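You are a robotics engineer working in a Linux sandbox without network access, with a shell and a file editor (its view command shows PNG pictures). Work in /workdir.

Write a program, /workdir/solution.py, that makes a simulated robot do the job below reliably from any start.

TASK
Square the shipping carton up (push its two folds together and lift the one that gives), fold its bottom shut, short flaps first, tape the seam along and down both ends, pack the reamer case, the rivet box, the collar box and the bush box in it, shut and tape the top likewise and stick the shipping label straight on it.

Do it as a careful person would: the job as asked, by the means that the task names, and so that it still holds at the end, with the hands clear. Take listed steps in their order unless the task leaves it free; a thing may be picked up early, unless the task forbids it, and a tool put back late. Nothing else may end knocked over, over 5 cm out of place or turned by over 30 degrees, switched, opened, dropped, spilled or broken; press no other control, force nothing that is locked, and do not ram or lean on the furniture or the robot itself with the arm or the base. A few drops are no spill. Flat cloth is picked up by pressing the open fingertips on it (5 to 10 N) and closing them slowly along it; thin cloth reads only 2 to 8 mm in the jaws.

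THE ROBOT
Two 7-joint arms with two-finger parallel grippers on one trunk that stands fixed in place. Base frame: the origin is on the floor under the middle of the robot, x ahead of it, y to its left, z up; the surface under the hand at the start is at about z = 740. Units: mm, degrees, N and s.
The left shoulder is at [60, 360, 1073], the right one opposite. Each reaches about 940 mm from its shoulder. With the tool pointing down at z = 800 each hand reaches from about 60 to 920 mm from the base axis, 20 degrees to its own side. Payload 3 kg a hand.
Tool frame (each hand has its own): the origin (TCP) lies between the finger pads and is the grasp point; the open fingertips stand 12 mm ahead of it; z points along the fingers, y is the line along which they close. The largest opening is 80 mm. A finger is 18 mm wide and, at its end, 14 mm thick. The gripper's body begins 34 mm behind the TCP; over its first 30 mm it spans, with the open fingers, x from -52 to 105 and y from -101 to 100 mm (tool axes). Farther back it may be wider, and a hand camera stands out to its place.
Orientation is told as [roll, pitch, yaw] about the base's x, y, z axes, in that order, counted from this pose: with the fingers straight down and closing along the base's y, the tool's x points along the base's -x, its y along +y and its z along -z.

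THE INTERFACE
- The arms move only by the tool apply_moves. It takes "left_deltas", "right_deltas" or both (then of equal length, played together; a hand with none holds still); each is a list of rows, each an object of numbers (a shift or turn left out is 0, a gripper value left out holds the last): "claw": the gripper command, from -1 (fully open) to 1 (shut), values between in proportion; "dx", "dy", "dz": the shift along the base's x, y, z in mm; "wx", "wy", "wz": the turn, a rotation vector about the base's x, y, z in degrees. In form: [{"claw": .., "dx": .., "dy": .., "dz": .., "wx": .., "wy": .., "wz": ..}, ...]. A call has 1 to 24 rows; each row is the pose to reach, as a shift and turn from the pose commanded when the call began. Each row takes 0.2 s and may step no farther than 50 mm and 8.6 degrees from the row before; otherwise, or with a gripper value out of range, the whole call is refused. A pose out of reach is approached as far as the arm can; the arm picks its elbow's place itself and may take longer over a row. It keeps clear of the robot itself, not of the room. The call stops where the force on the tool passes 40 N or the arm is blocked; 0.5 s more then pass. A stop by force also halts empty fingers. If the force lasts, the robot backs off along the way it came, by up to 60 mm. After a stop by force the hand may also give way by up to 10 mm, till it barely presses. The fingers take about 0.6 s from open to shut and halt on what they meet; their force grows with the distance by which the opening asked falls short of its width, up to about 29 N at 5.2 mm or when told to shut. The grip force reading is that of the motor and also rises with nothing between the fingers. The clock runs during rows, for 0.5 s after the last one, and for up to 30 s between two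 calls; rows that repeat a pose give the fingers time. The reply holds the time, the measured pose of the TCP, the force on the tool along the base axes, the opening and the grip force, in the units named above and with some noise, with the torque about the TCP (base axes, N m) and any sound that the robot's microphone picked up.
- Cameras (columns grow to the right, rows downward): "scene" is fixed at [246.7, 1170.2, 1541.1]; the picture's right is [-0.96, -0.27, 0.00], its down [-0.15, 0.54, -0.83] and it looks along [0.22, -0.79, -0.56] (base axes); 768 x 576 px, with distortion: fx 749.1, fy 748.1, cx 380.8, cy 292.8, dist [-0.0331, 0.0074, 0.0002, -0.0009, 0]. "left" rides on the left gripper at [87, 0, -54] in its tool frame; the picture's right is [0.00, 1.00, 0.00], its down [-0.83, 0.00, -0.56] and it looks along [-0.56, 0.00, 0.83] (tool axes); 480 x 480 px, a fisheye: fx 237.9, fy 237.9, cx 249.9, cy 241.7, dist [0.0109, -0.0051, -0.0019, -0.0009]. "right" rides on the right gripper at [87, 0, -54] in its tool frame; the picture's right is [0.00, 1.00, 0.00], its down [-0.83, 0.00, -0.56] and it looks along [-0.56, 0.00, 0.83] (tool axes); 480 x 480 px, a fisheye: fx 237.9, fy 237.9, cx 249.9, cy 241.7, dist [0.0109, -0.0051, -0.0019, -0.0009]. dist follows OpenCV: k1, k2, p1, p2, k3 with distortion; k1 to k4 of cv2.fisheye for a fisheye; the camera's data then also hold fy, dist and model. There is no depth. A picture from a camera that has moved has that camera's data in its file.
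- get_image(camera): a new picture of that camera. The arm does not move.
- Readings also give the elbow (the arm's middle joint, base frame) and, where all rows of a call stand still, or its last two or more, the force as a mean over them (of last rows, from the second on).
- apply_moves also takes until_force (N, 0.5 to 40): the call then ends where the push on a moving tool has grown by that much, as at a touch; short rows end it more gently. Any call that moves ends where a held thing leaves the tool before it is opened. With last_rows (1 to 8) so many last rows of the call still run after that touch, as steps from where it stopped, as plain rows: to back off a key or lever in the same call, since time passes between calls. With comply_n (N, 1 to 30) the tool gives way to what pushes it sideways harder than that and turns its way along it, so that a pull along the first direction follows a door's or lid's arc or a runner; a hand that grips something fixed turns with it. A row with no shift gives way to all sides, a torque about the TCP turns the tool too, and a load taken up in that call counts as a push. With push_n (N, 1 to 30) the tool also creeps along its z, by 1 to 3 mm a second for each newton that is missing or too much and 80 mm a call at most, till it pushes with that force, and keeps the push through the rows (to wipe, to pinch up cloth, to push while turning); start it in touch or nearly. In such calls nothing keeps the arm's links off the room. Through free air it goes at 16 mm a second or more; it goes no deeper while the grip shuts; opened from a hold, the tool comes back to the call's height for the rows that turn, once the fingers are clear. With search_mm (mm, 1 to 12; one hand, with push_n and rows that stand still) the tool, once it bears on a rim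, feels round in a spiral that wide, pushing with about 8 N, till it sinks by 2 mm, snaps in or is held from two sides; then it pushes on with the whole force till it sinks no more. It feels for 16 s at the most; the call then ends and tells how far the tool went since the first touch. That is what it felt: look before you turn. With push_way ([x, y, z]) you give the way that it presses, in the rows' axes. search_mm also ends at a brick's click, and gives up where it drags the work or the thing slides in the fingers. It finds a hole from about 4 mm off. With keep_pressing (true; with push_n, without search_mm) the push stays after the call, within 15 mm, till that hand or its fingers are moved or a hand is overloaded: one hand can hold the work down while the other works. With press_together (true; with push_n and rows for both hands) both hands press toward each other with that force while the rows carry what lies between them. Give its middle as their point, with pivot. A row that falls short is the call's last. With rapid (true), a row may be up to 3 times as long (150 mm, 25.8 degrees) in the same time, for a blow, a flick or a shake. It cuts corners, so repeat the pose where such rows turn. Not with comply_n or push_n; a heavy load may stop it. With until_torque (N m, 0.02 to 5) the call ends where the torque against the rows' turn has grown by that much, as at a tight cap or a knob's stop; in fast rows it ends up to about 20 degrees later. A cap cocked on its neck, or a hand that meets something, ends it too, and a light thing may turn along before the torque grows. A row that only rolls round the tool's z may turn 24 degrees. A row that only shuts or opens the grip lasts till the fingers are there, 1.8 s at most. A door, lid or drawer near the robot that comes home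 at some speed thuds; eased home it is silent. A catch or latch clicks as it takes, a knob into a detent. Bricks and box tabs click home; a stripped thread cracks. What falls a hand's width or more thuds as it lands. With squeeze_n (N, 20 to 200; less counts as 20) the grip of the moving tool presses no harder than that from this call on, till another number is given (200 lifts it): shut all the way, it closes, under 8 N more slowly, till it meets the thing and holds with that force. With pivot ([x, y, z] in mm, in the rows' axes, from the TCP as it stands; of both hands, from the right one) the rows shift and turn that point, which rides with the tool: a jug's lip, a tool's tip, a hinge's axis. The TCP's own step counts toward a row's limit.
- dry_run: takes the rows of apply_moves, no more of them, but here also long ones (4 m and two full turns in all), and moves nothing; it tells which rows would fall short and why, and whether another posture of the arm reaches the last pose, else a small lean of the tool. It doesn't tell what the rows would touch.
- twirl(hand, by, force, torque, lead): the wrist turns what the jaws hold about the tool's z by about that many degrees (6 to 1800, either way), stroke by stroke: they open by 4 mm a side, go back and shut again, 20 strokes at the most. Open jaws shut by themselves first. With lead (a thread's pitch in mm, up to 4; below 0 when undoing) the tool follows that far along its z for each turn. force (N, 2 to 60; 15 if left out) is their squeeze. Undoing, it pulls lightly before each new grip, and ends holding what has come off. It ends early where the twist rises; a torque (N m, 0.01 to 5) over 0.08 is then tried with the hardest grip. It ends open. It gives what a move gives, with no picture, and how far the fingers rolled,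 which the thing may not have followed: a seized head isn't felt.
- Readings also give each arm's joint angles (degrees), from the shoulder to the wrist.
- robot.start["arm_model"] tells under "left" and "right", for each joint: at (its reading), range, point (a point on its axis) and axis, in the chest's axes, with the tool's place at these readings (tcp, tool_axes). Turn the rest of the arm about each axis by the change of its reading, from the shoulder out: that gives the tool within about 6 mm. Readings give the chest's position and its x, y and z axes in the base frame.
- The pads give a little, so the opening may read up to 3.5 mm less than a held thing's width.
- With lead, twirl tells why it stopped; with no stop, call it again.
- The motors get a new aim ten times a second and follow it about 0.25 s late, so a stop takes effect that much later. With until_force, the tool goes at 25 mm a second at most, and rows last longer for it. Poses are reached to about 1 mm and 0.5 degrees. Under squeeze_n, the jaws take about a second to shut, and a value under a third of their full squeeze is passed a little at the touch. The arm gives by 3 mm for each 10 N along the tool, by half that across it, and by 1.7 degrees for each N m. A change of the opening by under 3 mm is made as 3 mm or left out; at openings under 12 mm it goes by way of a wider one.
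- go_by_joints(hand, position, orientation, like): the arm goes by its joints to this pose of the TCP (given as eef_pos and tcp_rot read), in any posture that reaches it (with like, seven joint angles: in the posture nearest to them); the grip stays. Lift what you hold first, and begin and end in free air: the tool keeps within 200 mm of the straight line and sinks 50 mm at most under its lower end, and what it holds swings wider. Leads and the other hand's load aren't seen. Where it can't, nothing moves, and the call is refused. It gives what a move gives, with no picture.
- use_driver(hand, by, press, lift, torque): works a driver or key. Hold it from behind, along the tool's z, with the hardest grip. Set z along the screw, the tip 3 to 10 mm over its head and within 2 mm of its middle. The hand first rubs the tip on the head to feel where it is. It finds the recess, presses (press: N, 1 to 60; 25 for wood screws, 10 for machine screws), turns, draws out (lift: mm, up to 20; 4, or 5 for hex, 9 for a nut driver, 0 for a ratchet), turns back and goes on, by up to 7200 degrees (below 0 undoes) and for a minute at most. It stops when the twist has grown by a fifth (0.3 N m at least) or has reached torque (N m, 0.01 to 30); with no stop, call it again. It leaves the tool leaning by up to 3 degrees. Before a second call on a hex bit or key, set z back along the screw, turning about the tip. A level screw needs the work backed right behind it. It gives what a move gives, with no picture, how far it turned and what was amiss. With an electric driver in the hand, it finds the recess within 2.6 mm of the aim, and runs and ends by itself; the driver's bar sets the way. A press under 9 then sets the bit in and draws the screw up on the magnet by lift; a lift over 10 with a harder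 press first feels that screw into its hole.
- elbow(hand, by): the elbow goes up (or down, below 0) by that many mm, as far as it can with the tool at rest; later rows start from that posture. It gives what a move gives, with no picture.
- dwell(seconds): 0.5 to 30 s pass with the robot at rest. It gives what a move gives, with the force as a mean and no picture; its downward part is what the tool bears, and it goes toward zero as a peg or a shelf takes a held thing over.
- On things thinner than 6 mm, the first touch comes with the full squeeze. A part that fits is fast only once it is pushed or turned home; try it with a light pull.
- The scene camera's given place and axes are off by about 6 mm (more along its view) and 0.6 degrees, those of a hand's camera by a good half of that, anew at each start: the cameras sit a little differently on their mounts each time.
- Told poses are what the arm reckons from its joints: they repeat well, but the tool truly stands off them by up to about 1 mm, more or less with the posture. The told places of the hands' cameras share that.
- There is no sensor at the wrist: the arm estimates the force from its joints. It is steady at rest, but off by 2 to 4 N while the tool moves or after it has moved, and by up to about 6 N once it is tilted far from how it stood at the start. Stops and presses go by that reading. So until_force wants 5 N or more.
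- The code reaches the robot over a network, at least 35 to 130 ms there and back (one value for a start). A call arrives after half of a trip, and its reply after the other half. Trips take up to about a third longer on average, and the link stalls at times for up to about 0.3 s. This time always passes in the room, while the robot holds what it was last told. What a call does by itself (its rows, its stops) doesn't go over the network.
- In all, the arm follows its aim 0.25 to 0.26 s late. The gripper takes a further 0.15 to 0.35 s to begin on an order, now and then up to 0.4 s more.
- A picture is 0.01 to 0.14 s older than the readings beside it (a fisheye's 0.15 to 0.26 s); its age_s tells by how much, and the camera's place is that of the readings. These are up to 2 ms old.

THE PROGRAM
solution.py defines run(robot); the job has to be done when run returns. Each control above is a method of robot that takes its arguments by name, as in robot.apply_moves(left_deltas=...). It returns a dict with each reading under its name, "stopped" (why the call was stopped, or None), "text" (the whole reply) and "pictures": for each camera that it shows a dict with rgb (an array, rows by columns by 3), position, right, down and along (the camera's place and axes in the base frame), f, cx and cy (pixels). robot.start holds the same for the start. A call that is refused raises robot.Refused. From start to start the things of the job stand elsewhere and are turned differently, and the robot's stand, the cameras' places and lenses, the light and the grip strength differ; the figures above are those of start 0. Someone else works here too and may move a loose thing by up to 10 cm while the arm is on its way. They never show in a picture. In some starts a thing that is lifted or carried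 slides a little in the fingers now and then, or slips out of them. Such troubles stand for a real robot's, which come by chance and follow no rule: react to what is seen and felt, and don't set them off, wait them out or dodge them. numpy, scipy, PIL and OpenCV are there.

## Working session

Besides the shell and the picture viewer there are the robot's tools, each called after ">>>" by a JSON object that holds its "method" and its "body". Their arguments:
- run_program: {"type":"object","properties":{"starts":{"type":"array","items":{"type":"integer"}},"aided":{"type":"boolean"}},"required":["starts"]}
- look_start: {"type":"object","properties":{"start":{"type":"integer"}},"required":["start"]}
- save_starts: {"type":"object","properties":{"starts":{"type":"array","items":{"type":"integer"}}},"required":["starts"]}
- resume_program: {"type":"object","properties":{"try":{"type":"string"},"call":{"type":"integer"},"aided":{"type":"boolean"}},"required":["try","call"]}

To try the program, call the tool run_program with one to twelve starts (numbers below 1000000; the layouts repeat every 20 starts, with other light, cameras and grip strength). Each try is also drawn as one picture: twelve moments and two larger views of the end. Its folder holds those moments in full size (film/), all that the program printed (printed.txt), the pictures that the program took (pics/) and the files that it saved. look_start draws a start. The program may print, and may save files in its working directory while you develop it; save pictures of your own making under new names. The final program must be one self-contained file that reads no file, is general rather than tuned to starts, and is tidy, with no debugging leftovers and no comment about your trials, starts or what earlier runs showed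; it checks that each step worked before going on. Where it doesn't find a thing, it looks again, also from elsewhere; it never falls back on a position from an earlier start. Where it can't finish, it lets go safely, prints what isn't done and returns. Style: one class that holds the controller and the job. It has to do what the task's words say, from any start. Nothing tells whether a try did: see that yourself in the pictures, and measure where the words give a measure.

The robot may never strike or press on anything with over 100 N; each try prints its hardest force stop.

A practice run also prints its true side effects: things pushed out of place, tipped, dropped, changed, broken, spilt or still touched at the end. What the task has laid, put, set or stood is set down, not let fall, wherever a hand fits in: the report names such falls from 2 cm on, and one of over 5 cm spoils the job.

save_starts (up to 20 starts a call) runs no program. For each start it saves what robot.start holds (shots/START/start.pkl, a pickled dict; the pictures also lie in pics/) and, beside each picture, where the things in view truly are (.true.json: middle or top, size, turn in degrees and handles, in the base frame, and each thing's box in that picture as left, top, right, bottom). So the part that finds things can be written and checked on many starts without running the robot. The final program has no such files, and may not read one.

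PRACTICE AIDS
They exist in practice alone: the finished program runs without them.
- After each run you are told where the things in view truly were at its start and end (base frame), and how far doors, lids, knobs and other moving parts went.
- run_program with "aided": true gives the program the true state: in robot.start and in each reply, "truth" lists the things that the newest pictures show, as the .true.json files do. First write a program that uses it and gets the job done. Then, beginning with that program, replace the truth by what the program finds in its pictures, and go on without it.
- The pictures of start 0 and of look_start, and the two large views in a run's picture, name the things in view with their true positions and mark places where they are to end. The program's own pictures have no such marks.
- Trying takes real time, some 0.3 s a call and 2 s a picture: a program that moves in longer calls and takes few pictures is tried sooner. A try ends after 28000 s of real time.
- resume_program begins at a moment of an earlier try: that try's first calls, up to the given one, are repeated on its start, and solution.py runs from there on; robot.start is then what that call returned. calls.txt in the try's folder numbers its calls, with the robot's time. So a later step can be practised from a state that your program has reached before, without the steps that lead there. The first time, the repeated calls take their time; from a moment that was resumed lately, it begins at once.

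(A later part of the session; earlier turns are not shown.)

View /tmp/a.png

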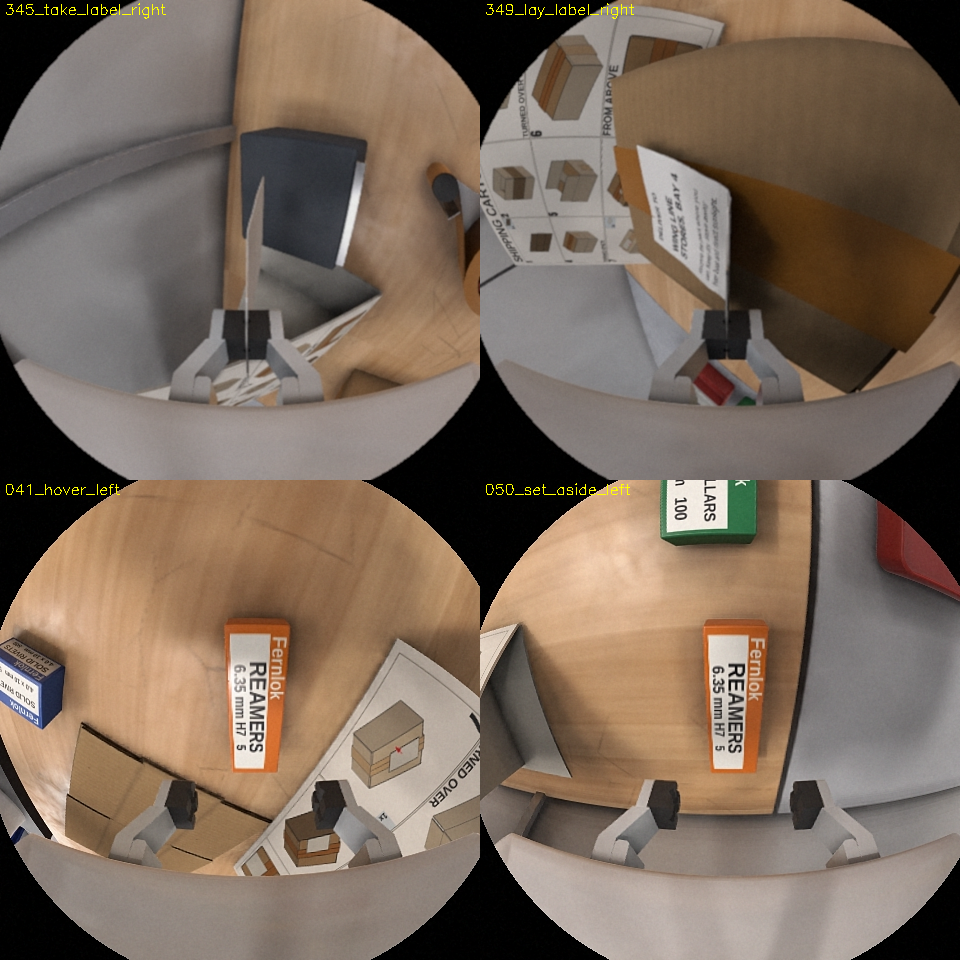

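```bash
cd /workdir/src; wc -l *.py; cat p1_head.py p2_motion.py
```

```text
   160 aid.py
     4 final.py
     1 lay.py
   161 p1_head.py
   460 p1_see.py
   158 p2_motion.py
   101 p3_vision.py
   949 p4_job.py
     5 r.py
     3 t.py
  2002 total
"""Make up a shipping carton, pack four boxes in it, tape it shut and label it.

Poses are 4 x 4 matrices in the base frame (mm, degrees). The frame of the standing carton
lies in the middle of its walls, with x along the seam, away from the robot, and z up.
"""
import contextlib
import functools
import itertools
import math
import re
from types import SimpleNamespace

import cv2
import numpy as np
from scipy.optimize import least_squares
from scipy.spatial.transform import Rotation

X, Y, Z = np.eye(3)
TABLE = 740.0
DOWN = np.diag([-1.0, 1.0, -1.0])
HANDS = ("left", "right")
SIDE = {"left": 1, "right": -1}


def sin(degrees):
    return math.sin(math.radians(degrees))


def cos(degrees):
    return math.cos(math.radians(degrees))


def wrap(angle, period=360.0, middle=0.0):
    return (angle - middle + period / 2) % period - period / 2 + middle


def rot(axis, degrees):
    return Rotation.from_rotvec(np.asarray(axis, float) * degrees, degrees=True).as_matrix()


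def frame(origin=(0, 0, 0), axes=np.eye(3)):
    pose = np.eye(4)
    pose[:3, :3], pose[:3, 3] = axes, origin
    return pose


def level(x, y, z, yaw=0.0):
    return frame((x, y, z), rot(Z, yaw))


def shift(x, y, z):
    return frame((x, y, z))


def turn(axis, degrees):
    return frame(axes=rot(axis, degrees))


def place(pose, points):
    return np.asarray(points, float) @ pose[:3, :3].T + pose[:3, 3]


def yaw_of(pose):
    return math.degrees(math.atan2(pose[1, 0], pose[0, 0]))


def tool(point, along, x):
    """Tool pose with the TCP at point, the fingers along a direction and the camera toward x."""
    z, x = np.asarray(along, float), np.asarray(x, float)
    return frame(point, np.stack([x, np.cross(z, x), z], 1))


def leaning(outward, lean, tip):
    """Tool that leans outward, camera on that side, with its fingertips' inner edge at tip."""
    outward = np.asarray(outward, float)
    x, z = outward * cos(lean) - Z * sin(lean), -outward * sin(lean) - Z * cos(lean)
    return tool(np.asarray(tip, float) - 12 * z - 9 * x, z, x)


def gap(start, end):
    """Shift and rotation vector from one pose to another."""
    turning = Rotation.from_matrix(end[:3, :3] @ start[:3, :3].T).as_rotvec(degrees=True)
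    return end[:3, 3] - start[:3, 3], turning


def apart(start, end):
    return tuple(np.linalg.norm(part) for part in gap(start, end))


def blend(start, end, share):
    step, turning = gap(start, end)
    return frame(start[:3, 3] + share * step, rot(turning, share) @ start[:3, :3])


def rows_between(starts, goals, mm, deg):
    """Rows of poses, by hand, that lead to the goals in even steps of at most mm and deg."""
    sizes = [apart(starts[hand], goal) for hand, goal in goals.items()]
    count = max(1, math.ceil(max(max(far / mm, angle / deg) for far, angle in sizes) - 1e-6))
    return [{hand: blend(starts[hand], goal, (k + 1) / count) for hand, goal in goals.items()} for k in range(count)]


def raised(poses, height):
    return [shift(0, 0, height) @ pose for pose in poses]


def descent(pose):
    return [shift(0, 0, height) @ pose for height in range(0, 101, 20)]


def rim(outline, count=6):
    """Points spread along the edges of an outline."""
    edges = np.roll(outline, -1, 0) - outline
    return np.concatenate([outline + edges * k / count for k in range(count)])


def clearance(points, outlines):
    """Least distance of points from convex outlines, seen from above; below zero inside one."""
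    least = np.inf
    for outline in outlines:
        corners = outline[:, :2]
        edges = np.roll(corners, -1, 0) - corners
        offsets = points[:, None, :2] - corners
        along = np.clip((offsets * edges).sum(2) / ((edges ** 2).sum(1) + 1e-9), 0, 1)
        distance = np.linalg.norm(offsets - along[..., None] * edges, axis=2).min(1)
        inside = np.ptp(1 * (edges[:, 0] * offsets[..., 1] > edges[:, 1] * offsets[..., 0]), axis=1) == 0
        least = np.where(inside, -distance, distance).min(initial=least)
    return least


def rectangle(pose, x0, x1, y0, y1):
    return place(pose, [(x0, y0, 0), (x1, y0, 0), (x1, y1, 0), (x0, y1, 0)])


BOXES = {
    "rivet box": (85, 55, 36),
    "collar box": (70, 50, 36),
    "bush box": (60, 45, 34),
    "reamer case": (125, 40, 24),
}
COLOURS = {"rivet box": "blue", "collar box": "green", "bush box": "pale", "reamer case": "orange"}
PACKED = {  # grip on the box; place of the TCP, side of the camera and pitch in the carton's frame
    "bush box": ((0, 17), (0, 14, 1), -Y, 6),
    "collar box": ((0, 17), (0, -14, 1), Y, 6),
    "reamer case": ((1, 0), (8, -27, 31), -X, 0),
    "rivet box": ((1, -6), (8, 27, 36), -X, 0),
}
WALLS = ((Y, 78, 108, 52), (-Y, 78, 108, 52), (X, 108, 78, 47), (-X, 108, 78, 47))  # side, distance, half width, top
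OPEN, SPREAD, FOLDED, CLOSED = (0, 0, 0, 0), (-49, -49, 0, 0), (48, 48, 85, 85), (90, 90, 90, 90)  # flap angles
OUTLOOKS = ((560, 330, 1150, 25, -100), (470, 230, 1200, 15, 0), (400, 380, 1130, 15, -40), (620, 190, 1150, 20, 40))
GUN_OUTLOOKS = ((650, 230, 1180, 15, -90), (380, 230, 1180, 15, -40), (470, 230, 1200, 15, 0))
HAND_BODY = [(105, 15, -48), (20, 101, -34), (-20, 101, -34), (-52, 15, -46),
             (-52, -15, -46), (-20, -101, -34), (20, -101, -34), (105, -15, -48)]
LEFT_HAND_SWEEP = [(-103, 0, 0), (-103, 180, 0), (-18, 272, 0), (18, 272, 0), (118, 205, 0), (118, 0, 0)]
ELBOW_UP, ELBOW_OUT = [0, -20, 0, 140, 0, 60, -50], [-45, 40, 60, 125, -90, 35, -20]  # joint angles
GUN_GRIP = 58  # in the gun's frame, which lies mid-handle with x toward the roll
GUN_ROLL = (131, 25, 0)
GUN_OUTLINE = np.array([(-60, 0, 0), (77, -30, 0), (248, -46, 0), (248, 30, 0), (187, 80, 0), (77, 80, 0)])
PLATE = np.array([(49, 15), (49, -37), (153, -37), (235, 37)])  # the gun's side plate, seen from outside
PLATE_EDGE = np.array([(4, -4), (4, 4), (-2, 4), (-16, -6)])  # steps inward from its corners
GUN_HOLD = tool((GUN_GRIP - 236, 34, 0), -Z, -X)  # the tool, seen from the roller
CAMERA = tool((87, 0, -54), (-sin(34), 0, cos(34)), Y)  # in the frame of its tool


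def require(condition, complaint):
    if not condition:
        raise RuntimeError(complaint)


class Packer:
    """The controller of both arms and the job that it does. A step that fails raises RuntimeError."""

    def __init__(self, robot):
        self.robot = robot
        self.now = robot.start
        self.aim = {hand: self.pose(hand) for hand in HANDS}
        self.sounds = ""
        self.mount = {hand: np.eye(4) for hand in HANDS}
        self.wood, self.boxes, self.sizes = {}, {}, dict(BOXES)
        self.gun = self.gun_home = self.label = self.carton = self.flaps = self.spot = self.slant = None
        self.near_edge = self.left_edge = self.leaflet = self.flat = None
        self.gun_out = False  # taken from its place and not yet seen back there
        self.tumbled = set()  # what has been let go of and may lie in any way
        self.foot = None  # how far the squared carton reaches below its middle
        self.load = {}  # what a hand holds, as the way to put it down

    # ---------------------------------------------------------------- moving

    def call(self, name, **arguments):
        reply = getattr(self.robot, name)(**arguments)
        if "left_eef_pos" in reply:
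            self.now = reply
        self.sounds += f" {reply.get('heard') or ''}"
        return reply

    def pose(self, hand):
        turned = Rotation.from_euler("xyz", self.now[hand + "_tcp_rot"], degrees=True)
        return frame(self.now[hand + "_eef_pos"], turned.as_matrix() @ DOWN)

    def force(self, hand):
        return np.array(self.now[hand + "_ft_force"])

    def opening(self, hand):
        return self.now[hand + "_opening"]

    def move(self, left=None, right=None, opening=None, mm=40, deg=8, hold=0, **options):
        """Lead the hands through poses, in step. True if an until_force touch ended the move.

        A pose on the way may be missed by a little where it lies at the end of an arm's reach.
        """
        paths = {hand: [path] if isinstance(path, np.ndarray) else list(path)
                 for hand, path in zip(HANDS, (left, right)) if path is not None}
        rows = []
        for index in range(max(map(len, paths.values()))):
            goals = {hand: path[min(index, len(path) - 1)] for hand, path in paths.items()}
            rows += rows_between(rows[-1] if rows else self.aim, goals, mm, deg)
        rows += rows[-1:] * hold
        for _ in range(20):
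            rows[:1] = rows_between(self.aim, rows[0], 49, 8.5)
            played = self.play(rows[:24], opening, options)
            if not played:
                return True
            reached, rows = rows[played - 1], rows[played:]
            for hand, goal in reached.items():
                far, angle = apart(goal, self.aim[hand])
                give = 8 + 0.6 * np.linalg.norm(self.force(hand))
                require(far < give + 15 * bool(rows) and angle < give, "a pose is out of reach")
            if not rows:
                return False
        raise RuntimeError("a path is out of reach")

    def play(self, rows, opening, options):
        """Send rows to the arms. Returns how many of them ran, or None after an until_force touch."""
        deltas = {}
        for hand in rows[0]:
            claw = {} if opening is None else {"claw": 1 - opening / 40}
            steps = [np.concatenate(gap(self.aim[hand], row[hand])).tolist() for row in rows]
            deltas[hand + "_deltas"] = [dict(zip(("dx", "dy", "dz", "wx", "wy", "wz"), step), **claw)
                                        for step in steps]
        reply = self.call("apply_moves", **deltas, **options)
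        if reply["stopped"]:
            self.aim = {hand: self.pose(hand) for hand in HANDS}
            reason = reply["stopped"].split(";")[0]
            require("as much as was asked" in reason, reason)
            return None
        short = dict(re.findall(r"(left|right) hand out of reach\D*(\d+)", reply["text"]))
        played = min(map(int, short.values()), default=len(rows))
        self.aim.update({hand: self.pose(hand) if hand in short else goal for hand, goal in rows[played - 1].items()})
        return played

    def both(self, pairs, **options):
        left, right = zip(*pairs)
        return self.move(left, right, **options)

    def one(self, hand, path, **options):
        return self.move(**{hand: path}, **options)

    def grip(self, hand, opening, hold=2):
        self.one(hand, self.aim[hand], opening=opening, hold=hold)
        return self.opening(hand)

    @staticmethod
    def heading(hand, pose):
        """Yaw of a tool, counted within the travel of that hand's last joint."""
        camera = pose[:2, 0] - pose[:2, 2] * pose[2, 0] / min(pose[2, 2], -0.3)
        return wrap(math.degrees(math.atan2(-camera[1], -camera[0])), 360, -55 * SIDE[hand])

    @staticmethod
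    def stretch(hand, pose):
        """Distance from the shoulder to the wrist for a tool pose."""
        return np.linalg.norm(place(pose, (0, 0, -207)) - (60, 360 * SIDE[hand], 1073))

    def route(self, hand, goal, height):
        """Up to a height, across to above the goal, turning the way that the wrist can, and down."""
        start = self.aim[hand]
        above = [shift(0, 0, max(0, height - pose[2, 3])) @ pose for pose in (start, goal)]
        first, second = self.heading(hand, start), self.heading(hand, goal)
        middle = blend(*above, 0.5)
        if abs(first - second) > 140:
            middle[:3, :3] = rot(Z, (first + second) / 2) @ DOWN
        while self.stretch(hand, middle) < 300:
            middle[0, 3] += 10
        return [above[0], middle, above[1], goal]

    def travel(self, left=None, right=None, height=1010, **options):
        goals = {hand: goal for hand, goal in zip(HANDS, (left, right)) if goal is not None}
        self.move(**{hand: self.route(hand, goal, height) for hand, goal in goals.items()},
                  **{"mm": 48, "deg": 8.4, **options})

    def aside(self, hand, yaw=0):
        """Waiting pose of a hand beside the working spot; yaw counts toward camera outward."""
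        middle = 0 if self.spot is None else self.spot[1]
        return frame((480, middle + 340 * SIDE[hand], 1060), rot(Z, -yaw * SIDE[hand]) @ DOWN)

    def stand_by(self, hands=HANDS, yaw=0, **options):
        """Take hands to their waiting poses, with the elbows up."""
        self.travel(**{hand: self.aside(hand, yaw) for hand in hands}, **options)
        for hand in hands:
            joints = self.now[hand + "_joint angles"]
            if abs(joints[2]) > 10 or abs(joints[4]) > 22:
                with contextlib.suppress(self.robot.Refused):
                    self.go_by_joints(hand, self.aside(hand, yaw), ELBOW_UP[:6] + [-yaw])

    def park(self, hand):
        """Take a hand well out of the other one's way."""
        self.travel(**{hand: frame((420, 540 * SIDE[hand], 1100), DOWN)})

    def raise_elbow(self, hand):
        """Bring an elbow that has swung out and down back up, with the tool at rest."""
        with contextlib.suppress(self.robot.Refused):
            if self.now[hand + "_elbow"][2] < 1360:
                self.call("elbow", hand=hand, by=1400 - self.now[hand + "_elbow"][2])

    def go_by_joints(self, hand, goal, like):
        """Go to a pose through free air, into the posture nearest to the given joint angles."""
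        angles = Rotation.from_matrix(goal[:3, :3] @ DOWN).as_euler("xyz", degrees=True)
        reply = self.call("go_by_joints", hand=hand, position=goal[:3, 3].tolist(),
                          orientation=angles.tolist(), like=like)
        self.aim[hand] = self.pose(hand) if reply["stopped"] else goal
        require(not reply["stopped"], reply["stopped"])
```

```bash
cd /workdir/src; sed -n 1,420p p4_job.py
```

```text
    # ---------------------------------------------------------------- making room

    def footprint(self, name, pose=None):
        length, width, _ = self.sizes[name]
        pose = self.boxes[name] if pose is None else pose
        return rectangle(pose, -length / 2, length / 2, -width / 2, width / 2)

    def fixtures(self):
        """Outlines of what must stay where it is: gun, label feeder, and the leaflet with what it hides."""
        return [rectangle(self.gun, -62, 80, -14, 14), rectangle(self.gun, 77, 187, -30, 80),
                rectangle(self.gun, 187, 248, -46, 30), rectangle(self.label, -35, 86, -61, 61),
                place(self.leaflet, [(0, -215, 0), (300, -400, 0), (300, 400, 0), (0, 215, 0)])]

    def footprints(self, but):
        return [self.footprint(name) for name in self.boxes if name != but]

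    def choose_spot(self):
        """Where the carton is worked on: clear of the fixtures, both its ends within the right arm's reach.

        Where the fixtures push it far to the left it stands at a slant, which spares the right wrist.
        """
        for x in range(560, 400, -5):
            y = least = math.sqrt(248 ** 2 - (x - 365) ** 2) - 153
            while clearance(rim(rectangle(level(x, y, 0), -135, 135, -300, 110), 12), self.fixtures()[:4]) < 15:
                y += 5
            off_leaflet = clearance(rim(rectangle(level(x, y, 0), -135, 135, -260, 110)), self.fixtures()[4:])
            if off_leaflet > 25 and math.hypot(x + 120, y + 257) < 765:
                break
        self.spot = np.array([max(x, self.near_edge + 130), y])
        self.slant = 9 * ramp(y - least, 30, 90) * ramp(-x, -550, -520)

    def home(self, height):
        return level(*self.spot, TABLE + height, self.slant)

    def slide_path(self, flat):
        """Poses of the flat carton on its way to the working spot, kept off the fixtures."""
        start, goal = flat @ shift(75, 0, 0), level(*self.spot, TABLE, -90) @ shift(75, 0, 0)

        def path(bulge):
            return [frame(math.sin(math.pi * share) ** 0.5 * bulge) @ blend(start, goal, share)
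                    @ shift(-75, 0, 0) for share in np.linspace(0, 1, 13)]

        def merit(bulge):
            rims = [rim(rectangle(pose, -105, 255, -126, 126), 10) for pose in path(bulge)[1:]]
            return min(clearance(np.concatenate(rims), self.fixtures()), 20) - 0.05 * np.abs(bulge).sum()

        return path(max((np.array([x, y, 0]) for x in range(-90, 1, 30) for y in (0, 30, 60)), key=merit))

    def swept(self):
        """Outlines of where the carton and the hands will be while it is slid, squared, turned and packed."""
        outlines = [outline for pose in (level(*self.spot, TABLE), self.home(0))
                    for outline in (rectangle(pose, -160, 160, -270, 100), place(pose, LEFT_HAND_SWEEP))]
        if self.foot is None:
            outlines += [rectangle(pose, -105, 255, -126, 126) for pose in self.slide_path(self.carton)]
        return outlines

    def reach(self, hand, poses):
        """How far the least convenient of some poses lies within the reach of an arm."""
        return min(min(250 - abs(self.stretch(hand, pose) - 545), 125 - abs(self.heading(hand, pose) + 45 * SIDE[hand]))
                   for pose in poses)

    def room(self, poses, opening, target, carton=None):
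        """Least room between a hand in some poses and all things but its target."""
        fingers = rim(rectangle(shift(0, 0, 12), -10, 10, -opening / 2 - 14, opening / 2 + 14), 3)
        body = rim(np.array(HAND_BODY, float), 3)
        points = np.concatenate([place(pose, [*fingers, *body, *(body - 60 * Z)]) for pose in poses])
        solids = [(self.footprint(name), self.sizes[name][2]) for name in self.boxes if name != target]
        solids += list(zip(self.fixtures(), (45, 58, 58, 76)))[3 * (target == "tape gun"):]
        solids.append((rectangle(self.label, -58, 0, -39, 39), 76))
        rooms = [clearance(points[points[:, 2] < TABLE + height + 4], [outline]) for outline, height in solids]
        x, y, z = place(np.linalg.inv(self.leaflet), points).T
        rooms.append(np.maximum(np.abs(y) - 217, 0.59 * z - 0.81 * x - 4).min())
        if self.foot or carton is not None:
            x, y, z = place(np.linalg.inv(self.carton if self.foot else carton), points).T
            flare = 58 * (self.flaps == SPREAD or not self.foot) * np.interp(z, (48, 95, 115, 125), (0, 1, 1, 0))
            rooms.append(np.max([np.abs(x) - 111, np.abs(y) - 80 - flare, z - 130], 0).min())
        return min(rooms)

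    def in_the_way(self, name):
        return clearance(rim(self.footprint(name)), self.swept()) < 8 or self.best_grasp(name, True).room < 4

    def make_room(self):
        """Set the boxes aside that lie in the way or could not be taken for packing."""
        self.stand_by()
        views = self.look(*HANDS)
        for name in self.boxes:
            self.find_box(name, views, good=0.25)
        for _ in range(12):
            blocking = [name for name in self.boxes if self.in_the_way(name)]
            if not blocking:
                return
            self.set_aside(min(blocking, key=lambda name: self.best_grasp(name, False).cost
                               - 0.2 * self.boxes[name][1, 3]))
        raise RuntimeError("the boxes could not be moved out of the way")

    def free_place(self, name):
        others, fixtures, swept, options = self.footprints(name), self.fixtures(), self.swept(), []
        for x, y, yaw in itertools.product(np.arange(self.near_edge + 50, 760, 15),
                                           np.arange(self.spot[1] + 130, self.left_edge - 30, 15), (0, 90)):
            pose = level(x, y, TABLE + self.sizes[name][2], yaw)
            edge = rim(self.footprint(name, pose), 4)
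            room = min(clearance(edge, others) - 30, clearance(edge, fixtures) - 35,
                       edge[:, 0].min() - self.near_edge - 20, self.left_edge - edge[:, 1].max() - 20)
            if room > -20:
                cramped = max(0, 320 - math.hypot(x - 60, y - 360))
                remote = abs(y - self.left_edge) + abs(x - self.spot[0] - 50) / 4
                options.append((min(room, 8) - cramped - 0.01 * remote, pose))
        for _, pose in sorted(options, key=lambda option: -option[0]):
            if clearance(rim(self.footprint(name, pose)), swept) > 15 and self.best_grasp(name, True, pose).room > 12:
                return pose
        raise RuntimeError(f"there is no free place for the {name}")

    # ---------------------------------------------------------------- handling the boxes, with the left hand

    def best_grasp(self, name, packing, box=None):
        """The best grasp on a box: shallow and at its set place for packing, else deep and anywhere.

        A grip names the size that the jaws span and how far toward the camera they take it.
        """
        box, size, depth = self.boxes[name] if box is None else box, self.sizes[name], 9 if packing else 18
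        grips = [(1, offset) for offset in (0, -8, 8, -16, 16)] + [(0, 0)] * (size[0] <= 70)
        carton, options = self.home(53) if packing else None, []
        grips, pitches = ([PACKED[name][0]], [0]) if packing else (grips, (0, 18, 35))
        for (across, offset), way, pitch, lean in itertools.product(grips, (-1, 1), pitches, (0, -5, 5, -10, 10)):
            point = way * offset, 0, 12 - depth + abs(lean) / 4
            upright = box @ turn(Z, 90 * (1 - across)) @ tool(point, -Z, way * X)
            pose, upright = upright @ turn(X, lean) @ turn(Y, pitch), upright @ turn(Y, pitch)
            opening = min(80, size[across] + 16)
            room = min(self.room(descent(pose), opening, name, carton), self.reach("left", descent(pose)))
            cost = (30 * max(0, 8 - room) + abs(self.heading("left", pose) + 40) / 4
                    + max(0, 320 - self.stretch("left", shift(0, 0, 90) @ pose))
                    + 2 * abs(lean) + pitch + 3 * abs(offset) * (not packing) + 50 * (1 - across))
            options.append(SimpleNamespace(cost=cost, room=room, upright=upright, pose=pose, opening=opening,
                                           span=size[across], depth=depth))
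        return min(options, key=lambda option: option.cost)

    def carry(self, goal, **options):
        """Lead the left hand low over the boxes where its way is clear, else above everything."""
        start = self.aim["left"]
        for height in (0, 830, 900, 960, 1040):
            corners = [start] + self.route("left", goal, max(height, goal[2, 3]))
            way = [blend(*pair, share) for pair in zip(corners[1:3], corners[2:4]) for share in np.linspace(0.1, 1, 10)]
            short = np.linalg.norm(goal[:2, 3] - start[:2, 3]) < 20 and apart(start, goal)[1] < 15
            if short or height and self.room(way + raised(way, -35), 80, self.load.get("left", [""])[0]) > 12:
                break
        self.travel(left=goal, height=max(height, goal[2, 3]), **options)

    def hover(self, name, packing):
        """Follow a box until it is seen where it was expected. Returns the grasp, if there is room for one."""
        self.park("right")
        moved = True
        for _ in range(6):
            before, grasp = self.boxes[name], self.best_grasp(name, packing)
            if grasp.room < 0 or not moved:
                return grasp if grasp.room >= 0 else None
            self.carry(shift(0, 0, 90) @ grasp.pose, opening=grasp.opening, hold=1)
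            self.raise_elbow("left")
            views = self.look("left")
            self.find_box(name, views)
            self.check_neighbours(name, views)
            moved = apart(before, self.boxes[name])[0] > 15
        raise RuntimeError(f"the {name} does not stay in one place")

    def pick(self, name, grasp):
        """Grasp a box and lift it. Returns the tool's pose in the frame of the box's top."""
        clear = grasp.depth + 8 + max(0, 36 - self.sizes[name][2])
        self.carry(shift(0, 0, clear) @ grasp.pose, opening=grasp.opening, mm=25)
        require(not self.move(left=grasp.pose, mm=5, hold=1, until_force=10), f"the fingers missed the {name}")
        require(abs(self.grip("left", 0, 3) - grasp.span) < 5, f"the fingers did not close on the {name}")
        box, held = self.boxes[name], np.linalg.inv(self.boxes[name]) @ grasp.upright
        self.load["left"] = name, lambda: self.set_down(name, held, box)
        self.move(left=shift(0, 0, 45) @ grasp.pose, mm=15)
        require(self.opening("left") > grasp.span - 5, f"the {name} slipped out")
        return held

    def release(self, hand, extra):
        self.grip(hand, min(80, self.opening(hand) + extra))
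        del self.load[hand]

    def set_down(self, name, held, box):
        pose = max((box @ turn(Z, half) @ held for half in (0, 180)),
                   key=lambda pose: min(8, self.room(descent(pose), self.opening("left") + 14, name),
                                        self.reach("left", descent(pose)))
                   - abs(self.heading("left", pose) + 40) / 120)
        self.carry(shift(0, 0, 16) @ pose)
        self.move(left=shift(0, 0, -1) @ pose, mm=4, hold=1, until_force=8)
        self.release("left", 14)
        self.move(left=shift(0, 0, 90) @ pose, hold=1)
        self.boxes[name] = box

    def plan_drag(self, hand, name, top, outline, others, grasp_room):
        """Poses of a hand that draws a thing by its top to where grasp_room, given the shift, is larger."""
        options = []
        for angle, distance in itertools.product(range(0, 360, 20), (50, 90, 130)):
            way = rot(Z, angle) @ X
            poses = [leaning(way, 32, top + (10 + step) * way) for step in np.linspace(0, distance, 5)]
            edge = np.concatenate([rim(outline) + share * distance * way for share in (0.3, 0.65, 1)])
            room = min(10, self.room(poses + raised(poses, 15) + descent(poses[-1]), 20, name),
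                       clearance(edge, others), self.reach(hand, poses + descent(poses[-1])),
                       edge[:, 0].min() - self.near_edge, self.left_edge - edge[:, 1].max())
            options.append((room, distance, frame(distance * way), poses))
        room, _, step, poses = max(sorted(options, key=lambda option: -option[0])[:16],
                                   key=lambda option: 3 * option[0] - option[1] / 20 + min(grasp_room(option[2]), 25))
        require(room > -8, f"there is no room to get at the {name}")
        return step, poses

    def drag(self, hand, name, poses, push):
        self.one(hand, raised([poses[-1], poses[0]], 40), opening=20, mm=25)
        require(self.one(hand, shift(0, 0, -12) @ poses[0], mm=4, until_force=7), f"the fingers missed the {name}")
        self.one(hand, self.aim[hand], hold=3, push_n=push, push_way=[0, 0, -1])
        self.one(hand, frame(gap(poses[0], poses[-1])[0]) @ self.aim[hand], mm=10, push_n=push, push_way=[0, 0, -1])
        self.aim[hand] = self.pose(hand)
        self.one(hand, raised(poses[-1:], 20) + raised(poses[-1:], 150), opening=20, hold=1)

    def set_aside(self, name):
        """Carry a box to a free place or, if there is no room to grasp it, draw it into the open."""
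        grasp, box = self.hover(name, False), self.boxes[name]
        if grasp:
            goal = self.free_place(name)
            self.set_down(name, self.pick(name, grasp), goal)
            self.find_box(name, self.look("left"))
            return
        others = self.footprints(name) + self.fixtures()
        step, poses = self.plan_drag("left", name, box[:3, 3], self.footprint(name), others,
                                     lambda step: self.best_grasp(name, False, step @ box).room)
        self.carry(shift(0, 0, 150) @ poses[-1], opening=80, hold=1)
        self.find_box(name, self.look("left"), good=0.25)
        if apart(box, self.boxes[name])[0] < 12:
            self.drag("left", name, poses, 9)
            self.boxes[name] = step @ box

    # ---------------------------------------------------------------- squaring and turning

    def slide_flat(self):
        """Press the fingertips of both hands on the flat carton and slide it to the working spot."""
        def hands(pose, height):
            return [pose @ between @ tool(125 * outward + height * Z, -Z, outward) for outward in (-X, X)]

        for _ in range(8):
            before, between = self.carton, shift(75, 0, 0) @ turn(Z, wrap(-90 - yaw_of(self.carton)) / 2)
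            self.travel(*hands(before, 160), height=900, opening=60, hold=1)
            self.find_flat(self.look(*HANDS), around(place(before, (75, 0, 0)), 120))
            path = self.slide_path(self.carton)
            far, angle = apart(path[0], path[-1])
            if far < 10 and angle < 3:
                return
            if apart(before, self.carton)[0] > 20:
                if any(self.in_the_way(name) for name in self.boxes):
                    self.make_room()
                continue
            self.both([hands(self.carton, 45)])
            self.both([hands(self.carton, 24)], mm=5)
            self.both([hands(self.carton, 24)], hold=5, push_n=9)
            self.both([hands(pose, 24) for pose in path], mm=15, deg=5, hold=1, push_n=9)
            self.both([hands(path[-1], 80)], hold=1)
            self.aim = {hand: self.pose(hand) for hand in HANDS}
            self.carton = path[-1]
        raise RuntimeError("the flat carton could not be slid to the working spot")

    @staticmethod
    def on_folds(flat, angle, lift, pinch, lean_left=0.0, lean_right=0.0):
        """Both hands on the folds of a carton opened by angle, its front wall lifted by lift."""
        corner = np.array([105, 0, 3 * max(cos(lift), cos(angle - lift))])
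        first = corner + 210 * np.array([-cos(lift), 0, sin(lift)])
        second = corner + 150 * np.array([cos(angle - lift), 0, sin(angle - lift)])
        inward = pinch * (second - first) / np.linalg.norm(second - first)
        card_left = 3 * max(sin(lift + lean_left), sin(angle - lift - lean_left))
        card_right = 3 * max(sin(angle - lift + lean_right), sin(lift - lean_right))
        left = frame(first + inward, rot(Y, -lean_left)) @ tool((-9 - card_left, 0, 11), -Z, -X)
        right = frame(second - inward, rot(Y, lean_right)) @ tool(
            (9 + card_right, 0, 11 - 5 * min(1, angle / 30) * (angle > lift)), -Z, X)
        left[2, 3] = max(left[2, 3], 1.5 + 12 * cos(lean_left) + 9 * sin(lean_left))
        return flat @ left, flat @ right

    def square(self, overbend=134):
        """Push the folds together, lift the one that gives, and bend past square so that it stays."""
        if self.flat is not None and self.is_square():
            return
        self.make_room()
        self.slide_flat()
        flat = self.flat = self.carton

        def beside(off, height):
            return (flat @ tool((-105 - off, 0, height), -Z, -X), flat @ tool((255 + off, 0, height), -Z, X))

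        def opened(angle, lift=None):
            if lift is None:
                lift = np.interp(angle, (22, 40, 60, 90, 110, 130, 150), (22, 28, 30, 39, 48, 62, 74))
            return self.on_folds(flat, angle, lift, 1.5, min(42, max(0, angle - lift - 47)), max(0, lift - 47))

        self.stand_by(yaw=90, opening=60)
        self.both([beside(22, 150), beside(22, 30)])
        self.both([beside(22, 14)], mm=8)
        self.both([beside(9, 14)], mm=4)
        self.both([self.on_folds(flat, 0, 0, 11)], mm=2, hold=2)
        self.both([self.on_folds(flat, a, a, pinch) for a, pinch in ((3, 11), (7, 11), (14, 6), (22, 3))], mm=3)
        self.both([self.on_folds(flat, a, lift, 3) for a, lift in ((30, 26), (40, 28), (50, 29))], mm=8)
        self.both([opened(angle) for angle in np.linspace(60, overbend, 10)], mm=12, hold=1)
        self.call("dwell", seconds=20)
        self.both([opened(angle) for angle in np.linspace(overbend, 104, 6)]
                  + [opened(*pair) for pair in np.linspace((104, 45), (88, 4), 5)], mm=15, hold=1)
        outward = flat[:3, 0]
        self.move(right=frame(55 * outward - 5 * Z) @ self.aim["right"], mm=8)
        self.move(left=frame(-25 * outward) @ self.aim["left"], mm=6, hold=1)
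        require(self.is_square(), "the carton did not stay square")

    def is_square(self):
        """Whether the carton stands squared where it lay flat."""
        self.carton, self.foot = self.flat @ shift(12, 0, 78) @ turn(X, 90), 126
        with contextlib.suppress(RuntimeError):
            if abs(self.find_carton(OPEN).shear) < 11:
                return True
        self.carton, self.foot, self.flaps = self.flat, None, None
        return False

    def tip_over(self, start, half_width, across, grasp, goal, turning=90):
        """Pinch two walls, turn the carton about the line between the hands and set it down at goal.

        start has x from the left hand to the right one and z up; its -y side comes up.
        across holds the carton's reach from that line toward +y and toward -z.
        """
        up = rot(X, 0.39 * turning or -30 * (start[0, 3] < 450)) @ Z

        def hands(pose, off):
            pair = []
            for outward in (-X, X):
                z, x = -(outward + up) * sin(45), (outward - up) * sin(45)
                pair.append(pose @ tool(outward * (half_width + off) + (0, *grasp) - 12 * z + 9 * x, z, x))
            return pair

        path = []
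        for share in np.linspace(0, 1, 16):
            angle = share * turning
            height = TABLE + across[0] * sin(angle) + across[1] * cos(angle) + 10
            where = start[:2, 3] + (goal - start[:2, 3]) * share
            yaw = self.slant - 90 + wrap(yaw_of(start) + 90 - self.slant) * (1 - share)
            path.append(level(*where, height, yaw) @ turn(X, -angle))
        self.stand_by(yaw=90, opening=52)
        self.both([raised(hands(start, 45), 60), hands(start, 30)])
        self.both([hands(start, 10)], mm=10, hold=2)
        free = self.force("right") - self.force("left")
        for off in (-4, -6, -8):
            self.both([hands(start, off)], mm=2.5, hold=2)
            pinch = (self.force("right") - self.force("left") - free) @ start[:3, 0] / 2
            if pinch > 7:
                break
        require(pinch > 4, "the hands found no hold on the carton")
        self.both([hands(pose, off) for pose in path], mm=15, hold=1)
        landed = shift(0, 0, -9.5) @ path[-1]
        self.both([hands(landed, off)], mm=4, hold=1)
        self.both([hands(landed, 30)], mm=8)
        self.both([raised(hands(landed, 60), 50)])

    def put_right(self):
        """Lift the standing carton back to the working spot if it has come off it."""
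        home = self.home(self.foot)
        far, angle = apart(self.carton, home)
        if far > 25 or angle > 8:
            self.tip_over(self.carton @ turn(Z, -90), 78, (108, self.foot), (0, 18), self.spot, 0)
            self.carton = home
            self.find_carton(self.flaps)

    def stand_up(self):
        """Stand the tube on its top flaps."""
        self.tip_over(self.carton @ turn(X, -90), 108, (126, 78), (0, 25), self.spot)
        self.carton = self.home(self.foot) @ turn(Z, -90)
        self.find_carton(OPEN)

    def swing_round(self):
        """Turn the carton by a flap until its seam will point at the robot."""
        grasp, goal = tool((0, 76.5, 113), -Z, X), self.home(self.foot) @ turn(Z, 180)
        self.stand_by(yaw=90, opening=40)
        self.move(right=[self.carton @ shift(0, 0, 60) @ grasp, self.carton @ grasp])
        require(self.grip("right", 0, 4) < 6, "the fingers missed the flap")
        self.move(right=[blend(self.carton, goal, share) @ shift(0, 0, 1) @ grasp
                         for share in np.linspace(0, 1, 13)], mm=20, hold=1)
        self.grip("right", 30)
        self.move(right=goal @ shift(0, 0, 60) @ grasp)
        self.carton = goal @ turn(Z, 180)
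        self.find_carton(OPEN)

    def lay_down(self):
        """First quarter turn, about the long walls' middles: the taped end goes toward the leaflet."""
        self.put_right()
        self.tip_over(self.carton @ turn(Z, -90), 78, (108, 126), (0, 15), self.spot + (20, 0))
        self.carton = shift(20, 0, 0) @ self.home(108) @ turn(Y, 90)
        self.find_carton(CLOSED)

    def set_upright(self):
        """Second quarter turn: the taped end goes down."""
        self.tip_over(self.carton @ turn(Y, -90) @ turn(Z, -90), 78, (54, 108), (-25, 0), self.spot)
        self.carton, self.foot = self.home(53), 53
        self.find_carton(OPEN)

    # ---------------------------------------------------------------- folding

    def on_long_flap(self, outward, angle, reach, lean, off=0.0, inside=False):
        """Fingers on a long flap that is folded in by angle, reach from its hinge, off short of it."""
        hinge = 75 * outward + 51 * Z
        along, face = Z * cos(angle) - outward * sin(angle), outward * cos(angle) + Z * sin(angle)
        x, z = outward * cos(lean) - Z * sin(lean), -outward * sin(lean) - Z * cos(lean)
        if inside and angle + lean > 0:
            tip = hinge + 75 * along - off * x + (75 - reach) * z
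        elif inside:
            tip = hinge + reach * along - off * face
        elif angle + lean < 90:
            tip = hinge + reach * along + (3 + off) * face + 18 * x
        else:
            tip = hinge + (reach - 18) * along + (3 + off) * face
        return self.carton @ leaning(outward, lean, tip)

    def spread(self):
        """Bend both long flaps out, which makes room for the hands."""
        def hands(angle, off=0.0):
            return [self.on_long_flap(outward, angle, 55, 35, off, True) for outward in (Y, -Y)]

        self.put_right()
        self.stand_by(yaw=90, opening=60)
        self.both([raised(hands(0, -60), 70), raised(hands(0, 8), 35), hands(0, 8)])
        self.both([hands(angle) for angle in np.linspace(0, -90, 10)], hold=14)
```

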